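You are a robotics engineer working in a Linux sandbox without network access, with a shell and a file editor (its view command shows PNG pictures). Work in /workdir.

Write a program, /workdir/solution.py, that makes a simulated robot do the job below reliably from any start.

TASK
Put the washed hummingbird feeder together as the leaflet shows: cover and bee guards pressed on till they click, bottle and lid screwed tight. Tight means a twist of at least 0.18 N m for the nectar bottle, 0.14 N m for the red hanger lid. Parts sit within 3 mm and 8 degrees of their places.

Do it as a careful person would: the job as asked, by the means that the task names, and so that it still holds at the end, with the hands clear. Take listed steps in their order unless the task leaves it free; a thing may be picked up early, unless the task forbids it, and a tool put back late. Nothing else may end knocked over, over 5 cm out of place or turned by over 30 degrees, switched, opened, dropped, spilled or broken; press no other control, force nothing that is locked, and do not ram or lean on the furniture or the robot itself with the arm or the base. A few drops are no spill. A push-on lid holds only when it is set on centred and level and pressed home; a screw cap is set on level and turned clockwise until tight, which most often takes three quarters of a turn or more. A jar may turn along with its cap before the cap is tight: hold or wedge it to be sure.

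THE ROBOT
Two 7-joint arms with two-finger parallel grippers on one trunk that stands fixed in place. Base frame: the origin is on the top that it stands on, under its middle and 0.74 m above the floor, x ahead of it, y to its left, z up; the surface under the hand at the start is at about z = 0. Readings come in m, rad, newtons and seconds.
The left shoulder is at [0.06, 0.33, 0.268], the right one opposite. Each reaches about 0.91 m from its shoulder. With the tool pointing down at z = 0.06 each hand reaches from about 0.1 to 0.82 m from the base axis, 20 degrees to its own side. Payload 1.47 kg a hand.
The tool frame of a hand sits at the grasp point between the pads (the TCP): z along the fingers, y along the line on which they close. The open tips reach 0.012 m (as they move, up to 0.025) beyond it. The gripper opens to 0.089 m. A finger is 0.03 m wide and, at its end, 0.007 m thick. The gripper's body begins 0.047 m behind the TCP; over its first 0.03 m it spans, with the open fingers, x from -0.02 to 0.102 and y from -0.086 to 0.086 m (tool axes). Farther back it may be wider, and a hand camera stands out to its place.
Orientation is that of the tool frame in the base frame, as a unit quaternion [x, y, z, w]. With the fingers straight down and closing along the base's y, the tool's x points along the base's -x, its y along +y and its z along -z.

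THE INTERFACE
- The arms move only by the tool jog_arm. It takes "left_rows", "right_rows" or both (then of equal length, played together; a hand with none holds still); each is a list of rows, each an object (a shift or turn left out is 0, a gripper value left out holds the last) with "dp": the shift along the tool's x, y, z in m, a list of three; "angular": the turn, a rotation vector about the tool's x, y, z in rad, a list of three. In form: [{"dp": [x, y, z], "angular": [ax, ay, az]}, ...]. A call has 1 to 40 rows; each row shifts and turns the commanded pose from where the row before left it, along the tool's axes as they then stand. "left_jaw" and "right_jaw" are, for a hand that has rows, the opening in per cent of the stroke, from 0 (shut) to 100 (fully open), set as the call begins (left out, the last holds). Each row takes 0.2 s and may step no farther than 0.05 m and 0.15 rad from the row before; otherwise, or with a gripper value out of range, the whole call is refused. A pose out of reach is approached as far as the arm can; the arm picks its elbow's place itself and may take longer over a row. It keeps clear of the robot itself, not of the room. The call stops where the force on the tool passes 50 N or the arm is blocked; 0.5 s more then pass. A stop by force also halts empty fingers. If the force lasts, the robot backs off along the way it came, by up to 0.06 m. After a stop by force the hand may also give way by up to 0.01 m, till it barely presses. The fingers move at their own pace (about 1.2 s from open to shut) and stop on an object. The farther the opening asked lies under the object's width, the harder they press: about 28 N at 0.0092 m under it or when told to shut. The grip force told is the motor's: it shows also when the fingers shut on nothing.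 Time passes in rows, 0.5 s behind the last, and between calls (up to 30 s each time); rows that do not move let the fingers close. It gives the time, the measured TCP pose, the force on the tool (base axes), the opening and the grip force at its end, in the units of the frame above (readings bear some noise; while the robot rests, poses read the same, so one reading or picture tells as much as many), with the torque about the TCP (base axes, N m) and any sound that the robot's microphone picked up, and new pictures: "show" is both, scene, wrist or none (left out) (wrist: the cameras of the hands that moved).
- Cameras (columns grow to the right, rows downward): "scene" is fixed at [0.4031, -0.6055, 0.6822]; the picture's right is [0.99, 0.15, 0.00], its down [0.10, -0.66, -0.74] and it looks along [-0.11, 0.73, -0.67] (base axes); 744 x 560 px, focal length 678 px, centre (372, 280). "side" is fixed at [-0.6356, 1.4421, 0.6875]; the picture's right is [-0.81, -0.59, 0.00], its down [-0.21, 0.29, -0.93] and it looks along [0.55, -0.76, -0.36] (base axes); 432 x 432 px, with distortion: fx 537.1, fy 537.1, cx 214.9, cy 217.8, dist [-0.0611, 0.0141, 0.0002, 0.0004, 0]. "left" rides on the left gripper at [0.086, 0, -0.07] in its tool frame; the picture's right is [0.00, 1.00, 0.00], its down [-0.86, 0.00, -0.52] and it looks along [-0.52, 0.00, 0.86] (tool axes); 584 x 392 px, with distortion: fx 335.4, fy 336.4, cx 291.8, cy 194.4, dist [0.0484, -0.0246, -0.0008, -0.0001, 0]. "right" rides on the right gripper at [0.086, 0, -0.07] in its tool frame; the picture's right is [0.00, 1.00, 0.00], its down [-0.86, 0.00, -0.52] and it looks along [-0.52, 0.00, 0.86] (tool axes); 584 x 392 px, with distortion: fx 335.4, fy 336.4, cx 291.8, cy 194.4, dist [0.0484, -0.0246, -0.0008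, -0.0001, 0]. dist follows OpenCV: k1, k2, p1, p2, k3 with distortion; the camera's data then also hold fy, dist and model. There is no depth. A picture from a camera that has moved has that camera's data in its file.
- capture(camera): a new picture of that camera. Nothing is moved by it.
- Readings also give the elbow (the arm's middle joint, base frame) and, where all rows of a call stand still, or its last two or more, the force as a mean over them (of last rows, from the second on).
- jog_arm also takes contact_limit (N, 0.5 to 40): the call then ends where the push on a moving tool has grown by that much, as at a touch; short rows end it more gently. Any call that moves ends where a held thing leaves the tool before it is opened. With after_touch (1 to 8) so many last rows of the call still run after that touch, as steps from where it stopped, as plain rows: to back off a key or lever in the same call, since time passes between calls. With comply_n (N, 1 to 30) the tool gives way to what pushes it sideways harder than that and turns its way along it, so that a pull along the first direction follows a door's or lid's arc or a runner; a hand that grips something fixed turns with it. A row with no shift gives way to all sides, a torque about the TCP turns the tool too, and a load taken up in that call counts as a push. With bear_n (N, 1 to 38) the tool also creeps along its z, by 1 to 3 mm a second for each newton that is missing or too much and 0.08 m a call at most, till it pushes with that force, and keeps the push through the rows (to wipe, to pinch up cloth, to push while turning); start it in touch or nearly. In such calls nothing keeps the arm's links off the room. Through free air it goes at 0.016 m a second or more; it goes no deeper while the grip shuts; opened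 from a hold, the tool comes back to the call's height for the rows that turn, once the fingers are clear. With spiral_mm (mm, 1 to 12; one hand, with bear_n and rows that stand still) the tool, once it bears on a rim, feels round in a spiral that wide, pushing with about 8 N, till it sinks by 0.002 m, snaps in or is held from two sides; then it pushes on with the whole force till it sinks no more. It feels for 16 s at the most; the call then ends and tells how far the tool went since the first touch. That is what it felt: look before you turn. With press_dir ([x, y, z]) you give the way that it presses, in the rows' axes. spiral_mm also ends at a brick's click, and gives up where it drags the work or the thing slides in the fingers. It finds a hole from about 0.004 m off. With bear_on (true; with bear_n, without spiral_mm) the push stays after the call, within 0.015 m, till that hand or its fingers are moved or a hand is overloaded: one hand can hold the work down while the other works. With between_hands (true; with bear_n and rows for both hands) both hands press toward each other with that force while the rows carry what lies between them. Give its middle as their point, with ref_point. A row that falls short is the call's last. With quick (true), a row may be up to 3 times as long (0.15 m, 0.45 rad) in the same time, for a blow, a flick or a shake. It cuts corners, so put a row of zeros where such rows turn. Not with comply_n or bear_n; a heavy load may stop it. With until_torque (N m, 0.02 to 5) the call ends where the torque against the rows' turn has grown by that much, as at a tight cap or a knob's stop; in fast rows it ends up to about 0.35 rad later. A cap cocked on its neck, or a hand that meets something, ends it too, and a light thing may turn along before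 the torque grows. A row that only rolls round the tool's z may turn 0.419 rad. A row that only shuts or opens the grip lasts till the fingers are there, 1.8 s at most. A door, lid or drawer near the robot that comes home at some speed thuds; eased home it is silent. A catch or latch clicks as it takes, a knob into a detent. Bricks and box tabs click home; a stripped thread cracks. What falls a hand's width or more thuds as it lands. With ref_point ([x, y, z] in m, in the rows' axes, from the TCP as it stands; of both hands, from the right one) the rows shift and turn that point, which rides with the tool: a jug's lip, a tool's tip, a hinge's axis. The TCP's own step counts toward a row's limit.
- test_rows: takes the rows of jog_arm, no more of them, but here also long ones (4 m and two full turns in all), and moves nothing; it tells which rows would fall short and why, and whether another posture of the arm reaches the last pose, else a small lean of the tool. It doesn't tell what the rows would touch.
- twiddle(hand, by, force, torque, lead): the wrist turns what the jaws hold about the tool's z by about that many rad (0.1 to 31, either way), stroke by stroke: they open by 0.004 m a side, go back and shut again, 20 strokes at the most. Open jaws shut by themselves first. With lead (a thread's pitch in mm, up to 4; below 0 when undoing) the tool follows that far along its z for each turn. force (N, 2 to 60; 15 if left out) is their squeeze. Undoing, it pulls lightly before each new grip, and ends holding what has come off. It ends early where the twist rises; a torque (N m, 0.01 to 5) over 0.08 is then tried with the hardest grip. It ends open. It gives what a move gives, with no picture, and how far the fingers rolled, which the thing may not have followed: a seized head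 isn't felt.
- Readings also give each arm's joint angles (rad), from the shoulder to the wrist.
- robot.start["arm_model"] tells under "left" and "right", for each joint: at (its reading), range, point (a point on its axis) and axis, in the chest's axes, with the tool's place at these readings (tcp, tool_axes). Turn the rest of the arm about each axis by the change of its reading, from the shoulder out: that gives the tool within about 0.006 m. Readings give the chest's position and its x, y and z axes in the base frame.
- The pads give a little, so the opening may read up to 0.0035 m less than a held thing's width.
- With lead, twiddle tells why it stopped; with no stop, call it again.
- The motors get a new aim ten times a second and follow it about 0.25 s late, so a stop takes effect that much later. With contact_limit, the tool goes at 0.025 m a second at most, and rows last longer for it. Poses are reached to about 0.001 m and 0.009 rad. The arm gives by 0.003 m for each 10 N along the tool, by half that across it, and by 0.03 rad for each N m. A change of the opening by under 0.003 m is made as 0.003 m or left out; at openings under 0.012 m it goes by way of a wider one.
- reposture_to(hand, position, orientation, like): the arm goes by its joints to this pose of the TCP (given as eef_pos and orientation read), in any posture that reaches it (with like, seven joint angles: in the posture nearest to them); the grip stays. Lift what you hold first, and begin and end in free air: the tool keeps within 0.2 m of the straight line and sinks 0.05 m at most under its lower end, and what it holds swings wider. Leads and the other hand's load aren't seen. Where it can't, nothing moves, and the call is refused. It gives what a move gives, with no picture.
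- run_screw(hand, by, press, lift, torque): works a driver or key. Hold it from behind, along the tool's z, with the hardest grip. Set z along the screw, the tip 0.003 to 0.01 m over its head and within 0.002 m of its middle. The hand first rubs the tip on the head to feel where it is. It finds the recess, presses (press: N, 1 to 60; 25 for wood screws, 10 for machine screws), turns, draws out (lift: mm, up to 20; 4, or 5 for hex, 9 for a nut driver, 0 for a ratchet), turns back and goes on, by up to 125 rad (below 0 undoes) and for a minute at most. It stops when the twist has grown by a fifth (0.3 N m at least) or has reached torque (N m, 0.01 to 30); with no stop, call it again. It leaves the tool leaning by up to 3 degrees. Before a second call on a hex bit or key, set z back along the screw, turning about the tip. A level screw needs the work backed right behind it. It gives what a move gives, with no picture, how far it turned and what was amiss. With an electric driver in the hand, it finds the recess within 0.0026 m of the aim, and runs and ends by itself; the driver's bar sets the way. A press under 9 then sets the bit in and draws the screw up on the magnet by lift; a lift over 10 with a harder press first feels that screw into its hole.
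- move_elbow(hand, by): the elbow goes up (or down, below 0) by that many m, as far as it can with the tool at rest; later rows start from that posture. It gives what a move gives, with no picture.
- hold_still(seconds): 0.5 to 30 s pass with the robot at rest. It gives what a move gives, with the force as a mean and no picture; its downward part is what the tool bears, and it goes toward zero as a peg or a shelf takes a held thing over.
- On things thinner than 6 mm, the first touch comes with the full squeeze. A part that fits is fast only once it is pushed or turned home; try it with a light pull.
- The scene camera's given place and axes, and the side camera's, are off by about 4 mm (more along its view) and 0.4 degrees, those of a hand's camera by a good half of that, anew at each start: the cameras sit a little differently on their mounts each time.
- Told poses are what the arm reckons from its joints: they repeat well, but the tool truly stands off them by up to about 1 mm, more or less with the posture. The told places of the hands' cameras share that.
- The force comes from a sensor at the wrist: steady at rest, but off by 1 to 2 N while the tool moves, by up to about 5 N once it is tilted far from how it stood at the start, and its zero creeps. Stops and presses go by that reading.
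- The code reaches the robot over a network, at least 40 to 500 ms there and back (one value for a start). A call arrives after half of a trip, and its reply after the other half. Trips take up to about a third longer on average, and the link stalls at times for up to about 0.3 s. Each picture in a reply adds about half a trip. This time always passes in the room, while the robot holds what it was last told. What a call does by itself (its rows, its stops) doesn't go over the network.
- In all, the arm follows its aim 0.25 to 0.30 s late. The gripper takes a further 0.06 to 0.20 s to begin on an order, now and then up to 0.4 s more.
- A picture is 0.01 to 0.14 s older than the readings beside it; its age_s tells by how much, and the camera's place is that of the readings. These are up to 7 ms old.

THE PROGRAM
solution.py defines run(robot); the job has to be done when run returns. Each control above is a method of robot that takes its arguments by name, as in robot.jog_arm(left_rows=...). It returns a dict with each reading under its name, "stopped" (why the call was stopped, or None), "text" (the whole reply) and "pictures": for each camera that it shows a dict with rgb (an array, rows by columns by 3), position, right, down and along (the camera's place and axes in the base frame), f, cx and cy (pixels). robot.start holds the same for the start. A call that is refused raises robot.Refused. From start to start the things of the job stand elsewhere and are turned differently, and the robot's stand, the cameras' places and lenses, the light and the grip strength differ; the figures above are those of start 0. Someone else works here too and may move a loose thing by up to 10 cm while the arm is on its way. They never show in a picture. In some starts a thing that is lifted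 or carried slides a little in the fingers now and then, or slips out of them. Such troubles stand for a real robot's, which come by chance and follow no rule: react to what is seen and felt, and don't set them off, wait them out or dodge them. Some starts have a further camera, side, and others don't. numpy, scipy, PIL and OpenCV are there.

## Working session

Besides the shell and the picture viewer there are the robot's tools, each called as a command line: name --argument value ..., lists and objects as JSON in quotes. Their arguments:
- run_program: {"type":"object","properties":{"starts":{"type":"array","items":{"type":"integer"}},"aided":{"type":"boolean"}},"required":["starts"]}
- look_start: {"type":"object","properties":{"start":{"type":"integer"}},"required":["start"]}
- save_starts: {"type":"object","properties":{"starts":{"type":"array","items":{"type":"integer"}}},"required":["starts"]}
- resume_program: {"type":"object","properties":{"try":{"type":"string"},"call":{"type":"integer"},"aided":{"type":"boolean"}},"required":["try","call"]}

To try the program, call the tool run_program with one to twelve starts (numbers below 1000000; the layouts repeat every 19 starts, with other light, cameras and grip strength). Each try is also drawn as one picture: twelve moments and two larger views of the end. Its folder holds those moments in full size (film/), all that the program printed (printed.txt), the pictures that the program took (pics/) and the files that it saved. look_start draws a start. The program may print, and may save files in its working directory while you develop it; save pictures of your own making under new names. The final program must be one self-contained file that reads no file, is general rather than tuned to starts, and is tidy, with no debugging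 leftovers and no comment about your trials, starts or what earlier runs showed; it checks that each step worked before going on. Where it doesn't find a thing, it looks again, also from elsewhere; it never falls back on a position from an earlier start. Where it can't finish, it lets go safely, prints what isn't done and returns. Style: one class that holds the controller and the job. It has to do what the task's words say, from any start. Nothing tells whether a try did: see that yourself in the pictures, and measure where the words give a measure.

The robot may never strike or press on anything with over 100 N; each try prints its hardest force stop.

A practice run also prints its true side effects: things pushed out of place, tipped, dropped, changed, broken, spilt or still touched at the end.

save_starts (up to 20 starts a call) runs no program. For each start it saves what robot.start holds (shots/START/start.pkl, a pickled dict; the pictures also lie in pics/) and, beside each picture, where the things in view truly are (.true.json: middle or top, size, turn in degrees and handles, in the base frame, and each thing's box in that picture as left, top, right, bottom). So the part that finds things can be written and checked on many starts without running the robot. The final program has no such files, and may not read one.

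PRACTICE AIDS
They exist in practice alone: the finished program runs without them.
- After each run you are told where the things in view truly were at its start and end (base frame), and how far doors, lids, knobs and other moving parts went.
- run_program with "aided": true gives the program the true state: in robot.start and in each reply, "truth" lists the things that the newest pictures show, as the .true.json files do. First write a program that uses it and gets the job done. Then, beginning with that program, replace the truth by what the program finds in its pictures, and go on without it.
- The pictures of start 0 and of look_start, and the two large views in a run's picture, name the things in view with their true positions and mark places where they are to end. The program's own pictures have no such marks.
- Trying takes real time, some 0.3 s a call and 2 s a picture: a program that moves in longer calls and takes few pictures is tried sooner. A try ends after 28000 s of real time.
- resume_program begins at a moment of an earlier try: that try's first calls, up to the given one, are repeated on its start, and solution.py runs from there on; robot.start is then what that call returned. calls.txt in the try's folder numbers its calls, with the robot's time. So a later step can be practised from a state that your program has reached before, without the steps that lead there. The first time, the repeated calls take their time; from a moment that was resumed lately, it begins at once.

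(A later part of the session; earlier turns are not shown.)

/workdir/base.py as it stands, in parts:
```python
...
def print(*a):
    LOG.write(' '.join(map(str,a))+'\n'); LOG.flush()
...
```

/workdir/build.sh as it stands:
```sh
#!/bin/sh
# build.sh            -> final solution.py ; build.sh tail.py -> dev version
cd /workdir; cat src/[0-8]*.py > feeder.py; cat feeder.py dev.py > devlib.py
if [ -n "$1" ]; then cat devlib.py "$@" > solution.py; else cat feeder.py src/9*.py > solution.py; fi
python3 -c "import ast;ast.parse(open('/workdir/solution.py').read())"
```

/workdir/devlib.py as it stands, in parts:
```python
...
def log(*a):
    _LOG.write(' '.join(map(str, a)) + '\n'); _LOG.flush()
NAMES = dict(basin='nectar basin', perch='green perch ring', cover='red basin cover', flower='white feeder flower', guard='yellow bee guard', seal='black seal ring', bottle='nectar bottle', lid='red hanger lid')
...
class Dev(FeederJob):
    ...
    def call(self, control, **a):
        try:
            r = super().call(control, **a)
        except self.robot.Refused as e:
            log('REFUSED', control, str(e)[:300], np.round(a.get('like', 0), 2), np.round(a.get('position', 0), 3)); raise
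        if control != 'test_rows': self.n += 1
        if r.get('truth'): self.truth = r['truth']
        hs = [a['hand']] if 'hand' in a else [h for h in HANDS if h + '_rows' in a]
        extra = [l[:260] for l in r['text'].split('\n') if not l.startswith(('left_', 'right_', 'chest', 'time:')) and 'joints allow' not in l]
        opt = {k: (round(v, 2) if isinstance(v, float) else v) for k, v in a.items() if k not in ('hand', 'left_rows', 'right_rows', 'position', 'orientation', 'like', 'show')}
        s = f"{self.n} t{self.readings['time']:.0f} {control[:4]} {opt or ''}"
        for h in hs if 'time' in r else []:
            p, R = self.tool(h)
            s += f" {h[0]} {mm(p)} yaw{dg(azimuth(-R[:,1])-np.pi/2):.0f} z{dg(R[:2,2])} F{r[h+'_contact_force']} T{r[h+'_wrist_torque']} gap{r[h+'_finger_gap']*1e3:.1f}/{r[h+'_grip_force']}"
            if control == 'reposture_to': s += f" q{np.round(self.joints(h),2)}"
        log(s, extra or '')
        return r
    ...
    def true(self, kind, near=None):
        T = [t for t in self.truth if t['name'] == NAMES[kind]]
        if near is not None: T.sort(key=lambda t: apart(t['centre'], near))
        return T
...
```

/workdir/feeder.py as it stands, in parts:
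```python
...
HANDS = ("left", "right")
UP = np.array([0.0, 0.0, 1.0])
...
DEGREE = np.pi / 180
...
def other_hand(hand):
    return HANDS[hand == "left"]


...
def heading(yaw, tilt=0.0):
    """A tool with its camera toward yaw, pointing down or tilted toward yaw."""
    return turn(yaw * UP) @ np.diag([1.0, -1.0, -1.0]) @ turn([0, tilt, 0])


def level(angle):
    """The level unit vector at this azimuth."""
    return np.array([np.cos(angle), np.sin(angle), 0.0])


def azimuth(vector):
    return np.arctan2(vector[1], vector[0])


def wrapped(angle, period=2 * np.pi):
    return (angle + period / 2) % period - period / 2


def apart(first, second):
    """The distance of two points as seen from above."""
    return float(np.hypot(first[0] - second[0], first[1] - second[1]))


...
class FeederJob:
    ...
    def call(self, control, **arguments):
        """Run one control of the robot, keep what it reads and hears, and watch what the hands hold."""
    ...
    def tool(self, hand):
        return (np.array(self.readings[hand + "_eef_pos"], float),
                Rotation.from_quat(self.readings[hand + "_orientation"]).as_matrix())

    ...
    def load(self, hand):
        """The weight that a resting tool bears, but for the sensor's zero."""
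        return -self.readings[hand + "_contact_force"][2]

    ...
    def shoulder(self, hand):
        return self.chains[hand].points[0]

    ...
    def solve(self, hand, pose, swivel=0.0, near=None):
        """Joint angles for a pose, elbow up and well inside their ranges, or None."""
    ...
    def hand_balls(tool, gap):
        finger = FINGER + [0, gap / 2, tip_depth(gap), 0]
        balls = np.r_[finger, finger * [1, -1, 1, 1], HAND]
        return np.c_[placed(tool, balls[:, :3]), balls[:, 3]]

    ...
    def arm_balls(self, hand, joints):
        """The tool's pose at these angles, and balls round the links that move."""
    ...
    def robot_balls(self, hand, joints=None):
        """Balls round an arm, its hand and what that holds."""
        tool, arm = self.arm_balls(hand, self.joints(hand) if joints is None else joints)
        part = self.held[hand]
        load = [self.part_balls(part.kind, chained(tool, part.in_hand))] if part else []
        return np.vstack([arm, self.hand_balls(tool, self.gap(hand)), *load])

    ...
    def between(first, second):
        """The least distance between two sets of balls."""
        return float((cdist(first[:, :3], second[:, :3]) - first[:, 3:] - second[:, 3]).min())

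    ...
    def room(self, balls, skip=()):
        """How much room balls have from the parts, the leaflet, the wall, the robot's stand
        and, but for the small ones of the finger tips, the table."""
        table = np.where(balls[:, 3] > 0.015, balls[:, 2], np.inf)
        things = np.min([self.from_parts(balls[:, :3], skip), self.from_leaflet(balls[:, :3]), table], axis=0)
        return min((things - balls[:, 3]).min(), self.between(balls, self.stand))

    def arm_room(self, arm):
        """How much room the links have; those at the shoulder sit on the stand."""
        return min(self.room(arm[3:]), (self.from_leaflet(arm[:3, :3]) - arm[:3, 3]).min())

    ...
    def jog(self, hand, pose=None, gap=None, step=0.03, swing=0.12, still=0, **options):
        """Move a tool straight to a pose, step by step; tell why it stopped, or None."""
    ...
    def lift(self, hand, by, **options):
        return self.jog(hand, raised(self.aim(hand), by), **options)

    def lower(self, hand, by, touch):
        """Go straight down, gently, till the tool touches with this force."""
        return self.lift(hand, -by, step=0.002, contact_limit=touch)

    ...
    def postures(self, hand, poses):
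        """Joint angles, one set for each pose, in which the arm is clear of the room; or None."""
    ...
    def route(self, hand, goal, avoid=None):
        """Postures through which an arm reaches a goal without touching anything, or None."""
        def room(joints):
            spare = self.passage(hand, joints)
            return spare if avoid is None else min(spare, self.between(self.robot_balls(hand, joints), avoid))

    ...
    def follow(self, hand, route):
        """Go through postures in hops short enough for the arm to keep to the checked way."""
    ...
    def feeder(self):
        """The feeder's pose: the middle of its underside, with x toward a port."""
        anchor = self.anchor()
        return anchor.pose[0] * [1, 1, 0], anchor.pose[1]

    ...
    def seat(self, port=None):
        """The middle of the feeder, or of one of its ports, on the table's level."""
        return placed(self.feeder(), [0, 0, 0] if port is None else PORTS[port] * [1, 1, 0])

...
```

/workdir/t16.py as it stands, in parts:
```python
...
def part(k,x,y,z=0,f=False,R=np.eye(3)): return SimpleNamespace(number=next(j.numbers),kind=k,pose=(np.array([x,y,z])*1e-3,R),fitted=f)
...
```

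resume_program --try "043_start500" --call 457 --aided true

```text
start 500: the program ran to its end; ended at 965 s after 33 calls; force stops 0; side effects: hf lid is still touched; picture: runs/045_start500/film.png
truly, at the start (base frame, m): nectar basin middle [0.451, -0.034, 0.015], turned -156.0 degrees; green perch ring middle [0.187, -0.122, 0.006], turned -85.0 degrees; white feeder flower middle [0.207, 0.169, 0.006], turned 86.0 degrees; white feeder flower middle [0.321, 0.092, 0.006], turned 152.0 degrees; white feeder flower middle [0.231, 0.04, 0.006], turned -23.0 degrees; white feeder flower middle [0.434, 0.22, 0.006], turned -106.0 degrees; black seal ring middle [0.812, -0.107, 0.003], turned -50.0 degrees; red basin cover middle [0.705, 0.154, 0.016], turned 125.0 degrees; yellow bee guard middle [0.485, 0.161, 0.007], turned -124.0 degrees; yellow bee guard middle [0.436, 0.123, 0.007], turned 158.0 degrees; yellow bee guard middle [0.862, 0.0, 0.007], turned 171.0 degrees; yellow bee guard middle [0.732, 0.026, 0.007], turned 129.0 degrees; nectar bottle middle [0.621, -0.065, 0.028], turned -9.0 degrees; red hanger lid middle [0.611, -0.245, 0.018], turned 167.0 degrees; leaflet middle [0.505, 0.374, 0.133], turned 0.0 degrees
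truly, at the end (base frame, m): nectar basin middle [0.502, -0.016, 0.015], turned -159.0 degrees; green perch ring middle [0.502, -0.016, 0.01], turned -87.0 degrees; white feeder flower middle [0.474, -0.046, 0.04], turned 11.0 degrees; white feeder flower middle [0.531, -0.043, 0.04], turned -152.0 degrees; white feeder flower middle [0.529, 0.015, 0.04], turned 47.0 degrees; white feeder flower middle [0.472, 0.012, 0.04], turned 173.0 degrees; black seal ring middle [0.501, -0.015, 0.037], turned -132.0 degrees; red basin cover middle [0.502, -0.016, 0.038], turned 92.0 degrees; yellow bee guard middle [0.529, 0.015, 0.053], turned 150.0 degrees; yellow bee guard middle [0.532, -0.043, 0.053], turned 115.0 degrees; yellow bee guard middle [0.474, -0.046, 0.053], turned -112.0 degrees; yellow bee guard middle [0.471, 0.012, 0.053], turned 162.0 degrees; nectar bottle middle [0.502, -0.016, 0.096], turned -6.0 degrees; red hanger lid middle [0.502, -0.015, 0.16], turned -166.0 degrees; leaflet middle [0.505, 0.374, 0.133], turned 0.0 degrees
right [0.4847, -0.0276, 0.1648] 0.0588
start lid-bottle 199.0 bottle-cover 237.0 cover-basin 252.0 basin -163.0 None None
undo 0.11 lid-bottle 199.0 bottle-cover 237.0 cover-basin 251.0 basin -162.0 stopped in row 3 (right hand): the torqu ([0.06, -0.04, -0.02], 0.0588, 0.1642)
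undo 0.14 lid-bottle 199.0 bottle-cover 237.0 cover-basin 251.0 basin -162.0 stopped in row 14 (right hand): the torq ([0.01, 0.05, -0.01], 0.0584, 0.1612)
undo 0.16 lid-bottle 199.0 bottle-cover 237.0 cover-basin 252.0 basin -162.0 stopped in row 3 (right hand): the torqu ([0.07, -0.04, -0.01], 0.0584, 0.1613)
undo 0.18 lid-bottle 199.0 bottle-cover 237.0 cover-basin 252.0 basin -162.0 stopped in row 3 (right hand): the torqu ([0.03, -0.05, -0.01], 0.0584, 0.1612)
undo 0.21 lid-bottle 199.0 bottle-cover 237.0 cover-basin 252.0 basin -162.0 stopped in row 4 (right hand): the torqu ([0.02, -0.01, 0.04], 0.0584, 0.1611)
undo 0.25 lid-bottle 200.0 bottle-cover 237.0 cover-basin 252.0 basin -162.0 stopped in row 4 (right hand): the torqu ([0.06, -0.05, 0.0], 0.0584, 0.1613)
undo 0.3 lid-bottle 200.0 bottle-cover 248.0 cover-basin 251.0 basin -159.0  ([0.0, -0.03, -0.01], 0.0584, 0.1604)
undo 0.35 lid-bottle 200.0 bottle-cover 262.0 cover-basin 251.0 basin -159.0  ([0.1, 0.02, -0.04], 0.0584, 0.1604)
```

```bash
cd /workdir && cp final_042.py solution.py
```

```text
(no output)
```

```bash
cd /workdir && ls; ls runs | head -40; sed -n '/^def run/,$p' runs/016*/solution.py | head -60; cat runs/016*/printed.txt | cut -c1-200 | head -70
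```

```text
base.py
build.sh
cal3.pkl
cal8.pkl
calib1.py
cam.py
crop.py
dev.py
devlib.py
e1.py
e2.py
e3.py
e4.py
ed.py
ev.sh
feeder.py
final_042.py
fing.py
geo.py
holds.py
inj.json
kin.py
kin.sh
lay.py
lg.sh
meas.py
meas2.py
mkinj.py
mont.py
off.py
p.py
p1.py
p2.py
pics
runs
shots
solution.py
src
src_021
src_022
src_026
src_032
src_033
src_036
src_039
src_042
start0
stcall.py
t1.py
t10.py
t11.py
t12.py
t13.py
t14.py
t14b.py
t15.py
t16.py
t17.py
t18.py
t19.py
t2.py
t20.py
t21.py
t22.py
t23.py
t24.py
t25.py
t26.py
t27.py
t28.py
t29.py
t3.py
t30.py
t31.py
t32.py
t33.py
t34.py
t4.py
t5.py
t6.py
t7.py
t8.py
t9.py
t_det.py
t_kin.py
t_leaf.py
t_plan.py
t_sig.py
truth.py
x1.py
x2.py
x3.py
x4.py
x5.py
x6.py
x7.py
xb.py
xe.py
xi.py
xp.py
xr.py
xt.py
002_start0
003_start3
004_start8
005_start8
006_start8
007_start8
008_start8
009_start8
010_start8
011_start8
012_start8
013_start8
014_start8
015_start8
016_start8
017_start8
019_start1
019_start3
019_start7
019_start8
020_start1
020_start14
020_start3
020_start4
020_start7
020_start8
021_start0
021_start10
021_start12
021_start15
021_start2
021_start5
021_start6
021_start9
022_start10
022_start11
022_start12
022_start13
022_start15
022_start16
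def run(robot):
    j=X(robot); j.recal(); h='left'
    c=np.array([.3642,.2503,0]); 
    j.jog(h,gap=.075); j.call('jog_arm',left_rows=[dict(angular=[0,0,-.3])]*2); j.jog(h,(c+.135*UP,j.tool(h)[1]),still=2); j.jog(h,gap=0)
    a=-119*DEGREE; R=heading(a-.2,-42*DEGREE); tip=c+.05*level(a)+.034*UP; g=(tip-.0245*R[:,2]-.015*R[:,0],R)
    j.jog('right',gap=0); qs=[j.solve('right',(g[0]+.08*level(a)+.05*UP,R),sw) for sw in (0,.4,-.4,.8,-.8)]; log(qs); j.swing('right',[q for q in qs if q is not None][0]); j.look('right',(g[0]+.01*UP,R))
    j.down('right',.02,step=.002,contact_limit=3); j.look('right')
    j.jog('right',still=8,bear_n=25,bear_on=True,press_dir=(R.T@-UP).tolist())
    def yaws():
        j.call('capture',camera='scene'); y=[j.true(k)[0]['yaw'] for k in('bottle','cover','basin','perch')]; log('   yaws',y,'rel',wrapped(y[0]-y[1],360),j.true('basin')[0]['centre'],'tilt',j.true('basin')[0]['tilt'])
    yaws()
    for k in range(14):
        r=j.call('jog_arm',left_rows=[dict(angular=[0,0,.02])]*3); yaws()
    for k in range(10):
        r=j.call('jog_arm',left_rows=[dict(angular=[0,0,-.02])]*3); yaws()
```

save_starts --starts '[500,504,509]'

```text
shots/500: start.pkl, pics/000_scene.true.json, pics/000_right.true.json, pics/000_left.true.json, pics/000_side.true.json
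shots/504: start.pkl, pics/000_scene.true.json, pics/000_right.true.json, pics/000_left.true.json, pics/000_side.true.json
shots/509: start.pkl, pics/000_scene.true.json, pics/000_right.true.json, pics/000_left.true.json, pics/000_side.true.json
```

```bash
cd /workdir && cat runs/016*/log.txt | grep -v "view\|capt" | cut -c1-190 | tail -56 | head -40; for s in 504 509; do tail -14 runs/043_start$s/calls.txt | tr '\n' ';'; echo; done
```

```text
6 t433 jog_ {'right_jaw': 0.0} r [ 299.8 -299.6  299.7] yaw-0 z[ 0.1 -0.1] F[0.0, 0.0, -0.1] T[0.01, 0.01, 0.0] gap0.0/20.2 
[array([ 1.0183,  0.1856,  0.    ,  2.2871, -2.0851,  0.118 , -0.9389]), array([ 0.6273,  0.1955,  0.4   ,  2.3087, -2.0349,  0.1797, -1.0349]), array([ 1.4129,  0.2091, -0.4   ,  2.2557, -2
7 t436 repo  r [297.7 132.5 111.8] yaw-130 z[24.8 29.2] F[-0.2, -1.4, -1.0] T[0.24, -0.09, 0.06] gap0.0/20.3 q[ 0.98  0.19  0.04  2.29 -2.09  0.12 -0.94] 
8 t438 jog_  r [336.8 202.6  72.5] yaw-130 z[24.9 29.2] F[-0.3, -1.0, -0.9] T[0.2, -0.08, 0.04] gap0.0/20.6 
9 t441 jog_ {'contact_limit': 3} r [336.7 202.7  62.4] yaw-130 z[24.9 29.2] F[-0.4, -0.9, -0.5] T[0.2, -0.09, 0.03] gap0.0/21.9 ["stopped in row 7 (right hand): the force on the tool changed
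10 t442 jog_  r [336.7 202.6  62.4] yaw-130 z[24.9 29.2] F[-0.2, -1.0, -0.6] T[0.2, -0.09, 0.04] gap0.0/22.2 
11 t444 jog_ {'bear_n': 25, 'bear_on': True, 'press_dir': [0.6691306063588581, 0.0, 0.7431448254773941]} r [337.1 203.6  61.4] yaw-131 z[25.3 29.6] F[-4.5, -11.1, 24.6] T[0.04, -0.07, 0.01] 
   yaws [-156.0, -119.0, -91.0, 179.0] rel -37.0 [0.365, 0.251, 0.015] tilt 0
13 t446 jog_  l [365.1 251.2 135.3] yaw60 z[0.1 0.2] F[2.6, 2.2, -0.3] T[0.05, 0.05, 0.21] gap55.4/27.6 
   yaws [-159.0, -120.0, -91.0, 179.0] rel -39.0 [0.365, 0.252, 0.015] tilt 0
15 t448 jog_  l [365.2 251.1 135.4] yaw57 z[0.1 0.1] F[3.4, 2.7, -0.2] T[0.05, 0.01, 0.3] gap55.4/27.1 
   yaws [-162.0, -120.0, -92.0, 179.0] rel -42.0 [0.366, 0.252, 0.015] tilt 0
17 t450 jog_  l [365.5 250.5 135.7] yaw54 z[0.2 0.1] F[4.1, 2.8, -0.3] T[0.13, -0.01, 0.29] gap55.4/27.8 
   yaws [-165.0, -122.0, -93.0, 177.0] rel -43.0 [0.366, 0.251, 0.016] tilt 1
19 t451 jog_  l [365.9 250.  135.9] yaw50 z[0.3 0.1] F[5.6, 0.7, -0.2] T[-0.01, -0.15, 0.38] gap55.4/28.3 
   yaws [-169.0, -124.0, -94.0, 176.0] rel -45.0 [0.367, 0.251, 0.016] tilt 1
21 t453 jog_  l [366.9 249.9 135.9] yaw47 z[ 0.3 -0.1] F[6.5, -0.9, -0.3] T[0.0, -0.11, 0.36] gap55.4/27.1 
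   yaws [-172.0, -126.0, -95.0, 175.0] rel -46.0 [0.368, 0.251, 0.016] tilt 1
23 t455 jog_  l [367.1 249.4 136.1] yaw43 z[0.3 0.1] F[6.2, -0.3, -0.4] T[0.0, -0.1, 0.45] gap55.4/26.9 
   yaws [-175.0, -128.0, -97.0, 174.0] rel -47.0 [0.368, 0.25, 0.016] tilt 1
25 t457 jog_  l [367.5 249.3 136.4] yaw40 z[ 0.4 -0.1] F[7.2, -1.1, -0.4] T[0.0, -0.18, 0.47] gap55.1/26.8 
   yaws [-176.0, -129.0, -97.0, 173.0] rel -47.0 [0.369, 0.25, 0.016] tilt 1
27 t458 jog_  l [367.9 249.4 136.7] yaw37 z[ 0.5 -0.2] F[7.6, -1.9, -0.3] T[0.02, -0.21, 0.54] gap55.1/26.1 
   yaws [-178.0, -131.0, -98.0, 172.0] rel -47.0 [0.369, 0.25, 0.016] tilt 1
29 t460 jog_  l [368.  249.  136.8] yaw33 z[ 0.5 -0.2] F[7.9, -2.9, -0.4] T[0.07, -0.19, 0.57] gap55.1/26.1 
   yaws [179.0, -133.0, -100.0, 170.0] rel -48.0 [0.369, 0.249, 0.016] tilt 1
31 t462 jog_  l [367.9 248.1 137. ] yaw30 z[ 0.8 -0.3] F[7.9, -4.7, -0.1] T[0.05, -0.08, 0.64] gap55.1/26.1 
   yaws [175.0, -136.0, -101.0, 169.0] rel -49.0 [0.37, 0.248, 0.016] tilt 2
33 t463 jog_  l [368.4 248.1 136.8] yaw27 z[ 0.6 -0.3] F[8.1, -6.0, -0.4] T[-0.07, -0.17, 0.71] gap55.1/26.2 
   yaws [172.0, -138.0, -103.0, 168.0] rel -50.0 [0.37, 0.248, 0.016] tilt 2
35 t465 jog_  l [368.6 247.6 137.1] yaw23 z[ 0.7 -0.1] F[8.4, -6.6, -0.3] T[-0.13, -0.18, 0.69] gap54.8/26.0 
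   yaws [170.0, -140.0, -104.0, 167.0] rel -50.0 [0.37, 0.247, 0.017] tilt 2
37 t467 jog_  l [368.6 247.3 137.2] yaw20 z[ 0.7 -0.5] F[8.6, -7.4, -2.7] T[-0.15, -0.25, 0.79] gap54.8/25.9 
   yaws [166.0, -143.0, -105.0, 165.0] rel -51.0 [0.371, 0.246, 0.017] tilt 2
39 t468 jog_  l [368.7 246.8 137.2] yaw16 z[ 0.8 -0.5] F[7.7, -9.0, -2.4] T[-0.24, -0.15, 0.88] gap54.8/25.9 
   yaws [163.0, -146.0, -107.0, 163.0] rel -51.0 [0.371, 0.246, 0.017] tilt 2
41 t470 jog_  l [367.8 248.1 137.8] yaw18 z[1.1 0.2] F[8.5, -2.9, -1.2] T[0.19, -0.24, 0.25] gap54.8/25.9 
   yaws [165.0, -143.0, -104.0, 166.0] rel -52.0 [0.371, 0.248, 0.017] tilt 2
43 t472 jog_  l [367.9 249.3 137.7] yaw22 z[0.6 0.6] F[6.7, -0.1, -0.4] T[0.24, -0.06, 0.1] gap54.8/25.8 
   yaws [169.0, -140.0, -101.0, 169.0] rel -51.0 [0.37, 0.251, 0.017] tilt 2
415 809.0 s jog_arm;416 810.7 s jog_arm;417 813.0 s jog_arm;418 815.4 s jog_arm;419 817.0 s jog_arm;420 819.3 s jog_arm;421 825.1 s jog_arm;422 826.7 s jog_arm;423 827.9 s jog_arm;424 829.7 s jog_arm;425 830.9 s jog_arm;426 832.1 s jog_arm;427 835.0 s reposture_to;428 837.5 s reposture_to;
444 927.6 s jog_arm;445 929.7 s jog_arm;446 932.0 s jog_arm;447 935.8 s jog_arm;448 937.5 s jog_arm;449 939.8 s jog_arm;450 943.5 s jog_arm;451 945.2 s jog_arm;452 946.7 s jog_arm;453 948.6 s jog_arm;454 949.7 s jog_arm;455 951.0 s jog_arm;456 953.1 s reposture_to;457 954.5 s reposture_to;
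```

```bash
cd /workdir && cat > xu.py <<'E'
def run(robot):
    class F: pass
    T = robot.capture(camera='scene')['truth']
    c = np.array([t for t in T if t['name'] == NAMES['cover']][0]['centre']) * [1, 1, 0]
    n = min({500: (.485, -.027), 504: (.299, -.006), 509: (.588, -.007)}.items(), key=lambda kv: apart(kv[1], c))[0]
    f = F(); f.start = pickle.load(open(f'/workdir/shots/{n}/start.pkl', 'rb'))
    j = Dev(f); j.robot = robot; j.readings.update(robot.start); j.truth = T
    j.tabletop = [1]
    fl = j.true('flower')[0]['centre']; own = azimuth(np.array(fl) - c)
    h, o = 'left', 'right'
    def go(hand, pose):
        q = j.postures(hand, [pose]); assert q, hand
        j.follow(hand, j.route(hand, q[0])); j.jog(hand, pose)
    out = azimuth(c - j.shoulder(h))
    go(h, (c + .26 * UP, heading(out + .6))); j.jog(h, gap=.08); j.jog(h, (c + .165 * UP, j.tool(h)[1]), step=.01, still=2)
    a = min(own + np.pi / 4 + np.arange(4) * np.pi / 2, key=lambda a: abs(wrapped(a - azimuth(j.shoulder(o) - c) - .3)))
    R = heading(a, -42 * DEGREE); tip = c + .053 * level(a) + .034 * UP; g = (tip - .0245 * R[:, 2] - .015 * R[:, 0], R)
    j.jog(o, gap=0)
    qs = [j.solve(o, (g[0] + .08 * level(a) + .05 * UP, R), sw) for sw in (0, .4, -.4, .8, -.8)]
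    j.follow(o, j.route(o, [q for q in qs if q is not None][0])); j.jog(o, (g[0] + .012 * UP, R), step=.01, still=2)
    j.lower(o, .025, 3); j.jog(o, still=8, bear_n=22, bear_on=True, press_dir=(R.T @ -UP).tolist())
    T = robot.capture(camera='scene')['truth']; c = np.array([t for t in T if t['name'] == NAMES['lid']][0]['centre']) * [1, 1, 0]
    j.jog(h, (c + .165 * UP, j.tool(h)[1]), still=2); j.jog(h, gap=0); j.jog(h, still=3)
    def tell():
        t = {x["name"]: x["yaw"] for x in robot.capture(camera="scene")["truth"]}
        lid, bo, co = (t.get(NAMES[k], 0) for k in ('lid', 'bottle', 'cover'))
        print("lid-bottle", (lid - bo) % 360, "bottle-cover", (bo - co) % 360, 'cover', co, 'Tz', j.readings[h + '_wrist_torque'][2], 'F', j.readings[h + '_contact_force'])
    tell()
    for k in range(14):
        j.call('jog_arm', **{h + '_rows': [dict(angular=[0, 0, -.012])] * 2}); tell()
E
./build.sh xu.py
```

```text
(no output)
```

resume_program --try "043_start500" --call 463 --aided true

```text
start 500: the program ran to its end; ended at 955 s after 44 calls; force stops 0; side effects: hf cover is still touched; hf lid is still touched; picture: runs/047_start500/film.png
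truly, at the start (base frame, m): nectar basin middle [0.451, -0.034, 0.015], turned -156.0 degrees; green perch ring middle [0.187, -0.122, 0.006], turned -85.0 degrees; white feeder flower middle [0.207, 0.169, 0.006], turned 86.0 degrees; white feeder flower middle [0.321, 0.092, 0.006], turned 152.0 degrees; white feeder flower middle [0.231, 0.04, 0.006], turned -23.0 degrees; white feeder flower middle [0.434, 0.22, 0.006], turned -106.0 degrees; black seal ring middle [0.812, -0.107, 0.003], turned -50.0 degrees; red basin cover middle [0.705, 0.154, 0.016], turned 125.0 degrees; yellow bee guard middle [0.485, 0.161, 0.007], turned -124.0 degrees; yellow bee guard middle [0.436, 0.123, 0.007], turned 158.0 degrees; yellow bee guard middle [0.862, 0.0, 0.007], turned 171.0 degrees; yellow bee guard middle [0.732, 0.026, 0.007], turned 129.0 degrees; nectar bottle middle [0.621, -0.065, 0.028], turned -9.0 degrees; red hanger lid middle [0.611, -0.245, 0.018], turned 167.0 degrees; leaflet middle [0.505, 0.374, 0.133], turned 0.0 degrees
truly, at the end (base frame, m): nectar basin middle [0.485, -0.027, 0.015], turned -159.0 degrees; green perch ring middle [0.486, -0.026, 0.01], turned -87.0 degrees; white feeder flower middle [0.458, -0.057, 0.04], turned 13.0 degrees; white feeder flower middle [0.516, -0.053, 0.04], turned -150.0 degrees; white feeder flower middle [0.512, 0.004, 0.04], turned 49.0 degrees; white feeder flower middle [0.455, 0.0, 0.04], turned 174.0 degrees; black seal ring middle [0.485, -0.026, 0.037], turned -131.0 degrees; red basin cover middle [0.485, -0.027, 0.038], turned 94.0 degrees; yellow bee guard middle [0.512, 0.004, 0.053], turned 151.0 degrees; yellow bee guard middle [0.516, -0.054, 0.053], turned 116.0 degrees; yellow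 bee guard middle [0.458, -0.057, 0.053], turned -111.0 degrees; yellow bee guard middle [0.454, 0.0, 0.053], turned 163.0 degrees; nectar bottle middle [0.485, -0.027, 0.096], turned -27.0 degrees; red hanger lid middle [0.485, -0.027, 0.16], turned -176.0 degrees; leaflet middle [0.505, 0.374, 0.133], turned 0.0 degrees
lid-bottle 199.0 bottle-cover 236.0 cover 90.0 Tz 0.01 F [0.1, 0.4, -0.5]
lid-bottle 199.0 bottle-cover 237.0 cover 90.0 Tz -0.14 F [0.8, 1.6, 2.1]
lid-bottle 199.0 bottle-cover 237.0 cover 91.0 Tz -0.18 F [-0.8, 1.2, 2.2]
lid-bottle 201.0 bottle-cover 237.0 cover 91.0 Tz -0.19 F [0.3, 0.9, 2.1]
lid-bottle 201.0 bottle-cover 237.0 cover 92.0 Tz -0.22 F [0.8, 1.0, 2.2]
lid-bottle 202.0 bottle-cover 238.0 cover 92.0 Tz -0.21 F [0.5, 1.1, 2.3]
lid-bottle 203.0 bottle-cover 238.0 cover 92.0 Tz -0.23 F [-0.4, 0.9, 2.1]
lid-bottle 205.0 bottle-cover 237.0 cover 93.0 Tz -0.21 F [-0.6, 1.1, 2.1]
lid-bottle 205.0 bottle-cover 238.0 cover 93.0 Tz -0.22 F [-0.8, 0.8, 2.2]
lid-bottle 206.0 bottle-cover 238.0 cover 93.0 Tz -0.23 F [-0.9, 0.8, 2.1]
lid-bottle 207.0 bottle-cover 239.0 cover 93.0 Tz -0.21 F [-1.0, 0.6, 2.3]
lid-bottle 208.0 bottle-cover 239.0 cover 93.0 Tz -0.2 F [-1.0, 0.5, 2.1]
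lid-bottle 209.0 bottle-cover 239.0 cover 93.0 Tz -0.2 F [-1.3, 0.4, 2.2]
lid-bottle 210.0 bottle-cover 239.0 cover 94.0 Tz -0.21 F [-1.7, 1.5, 2.9]
lid-bottle 211.0 bottle-cover 239.0 cover 94.0 Tz -0.18 F [-2.2, 1.4, 2.9]
```

```bash
cd /workdir && cp final_042.py solution.py
```

```text
(no output)
```

```bash
cd /workdir && cat > xu.py <<'E'
class Undo(Run):
    def screw(self, part):
        super().screw(part)
        if getattr(part, 'tested', False): return
        part.tested = True
        try: self.test(part)
        except Exception as e: print('TEST FAILED', part.kind, repr(e)); log(traceback.format_exc()); raise SystemExit
        if part.kind == 'bottle': part.tight = False
        else: raise SystemExit
    def truths(self):
        self.call('capture', camera='scene'); return {k: (self.true(k) or [dict(yaw=0)])[0] for k in ('lid', 'bottle', 'cover', 'flower')}
    def test(self, part):
        j = self; h = min(HANDS, key=lambda h: apart(j.tool(h)[0], j.seat())); o = other_hand(h)
        c = j.seat(); own = azimuth(j.feeder()[1][:, 0]); feeder = [p for p in j.parts if p.fitted]
        z = .14 if part.kind == 'bottle' else .165
        j.jog(o, gap=0)
        best = None
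        for a in own + np.pi / 4 + np.arange(4) * np.pi / 2:
          for da in (0, .4, -.4):
            R = heading(a + da, -42 * DEGREE); tip = c + .053 * level(a) + .034 * UP; g = (tip - .0245 * R[:, 2] - .015 * R[:, 0], R)
            pre = (g[0] + .06 * level(a) + .05 * UP, R)
            for sw in (0, .5, -.5, 1, -1):
                q = j.solve(o, pre, sw); q2 = None if q is None else j.solve(o, g, near=q)
                if q2 is None or min(j.arm_room(j.arm_balls(o, x)[1]) for x in (q, q2)) < .012 or j.room(j.hand_balls(pre, 0)) < .005: continue
                for yaw in azimuth(c - j.shoulder(h)) + np.arange(-1.5, 1.6, .5):
                    P = j.postures(h, [(c + .24 * UP, heading(yaw)), (c + z * UP, heading(yaw))])
                    if not P: continue
                    d = min(j.between(j.robot_balls(h, P[1]), j.robot_balls(o, q2)), .03) - .001 * abs(da)
                    if best is None or d > best[0]: best = d, q, g, P, yaw
        d, q, g, P, yaw = best; R = g[1]
        assert d > .005, d
        j.follow(h, j.route(h, P[0])); j.jog(h, (c + .24 * UP, heading(yaw)))
        j.follow(o, j.route(o, q, j.robot_balls(h))); j.jog(o, (g[0] + .012 * UP, R), step=.01, still=2)
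        j.lower(o, .025, 3); j.jog(o, still=8, bear_n=24, bear_on=True, press_dir=(R.T @ -UP).tolist())
        c = np.array(j.truths()[part.kind]['centre']) * [1, 1, 0]
        j.jog(h, gap=.08); j.jog(h, (c + z * UP, heading(yaw)), step=.01, still=2); j.jog(h, gap=0); j.jog(h, still=3)
        rows = []
        for k in range(9):
            t = j.truths(); under = 'cover' if part.kind == 'bottle' else 'bottle'
            rows.append((t[part.kind]['yaw'] - t[under]['yaw'], j.readings[h + '_wrist_torque'][2]))
            j.call('jog_arm', **{h + '_rows': [dict(angular=[0, 0, -.012])] * 2})
        print('UNDO', part.kind, 'grip', j.readings[h + '_grip_force'], ' '.join(f'{wrapped(a - rows[0][0], 360):.0f}:{rows[0][1] - b:.2f}' for a, b in rows[1:]))
        j.jog(h, gap=.08); j.lift(h, .1); j.aims.pop(o, None); j.jog(o, (j.tool(o)[0] + .06 * UP - .05 * R[:, 2], R), step=.01); j.jog(o, gap=.08)
def run(robot):
    j = Undo(robot); j.truth = robot.start.get('truth')
    try: j.run()
    except SystemExit: pass
E
./build.sh xr.py xu.py
```

```text
(no output)
```

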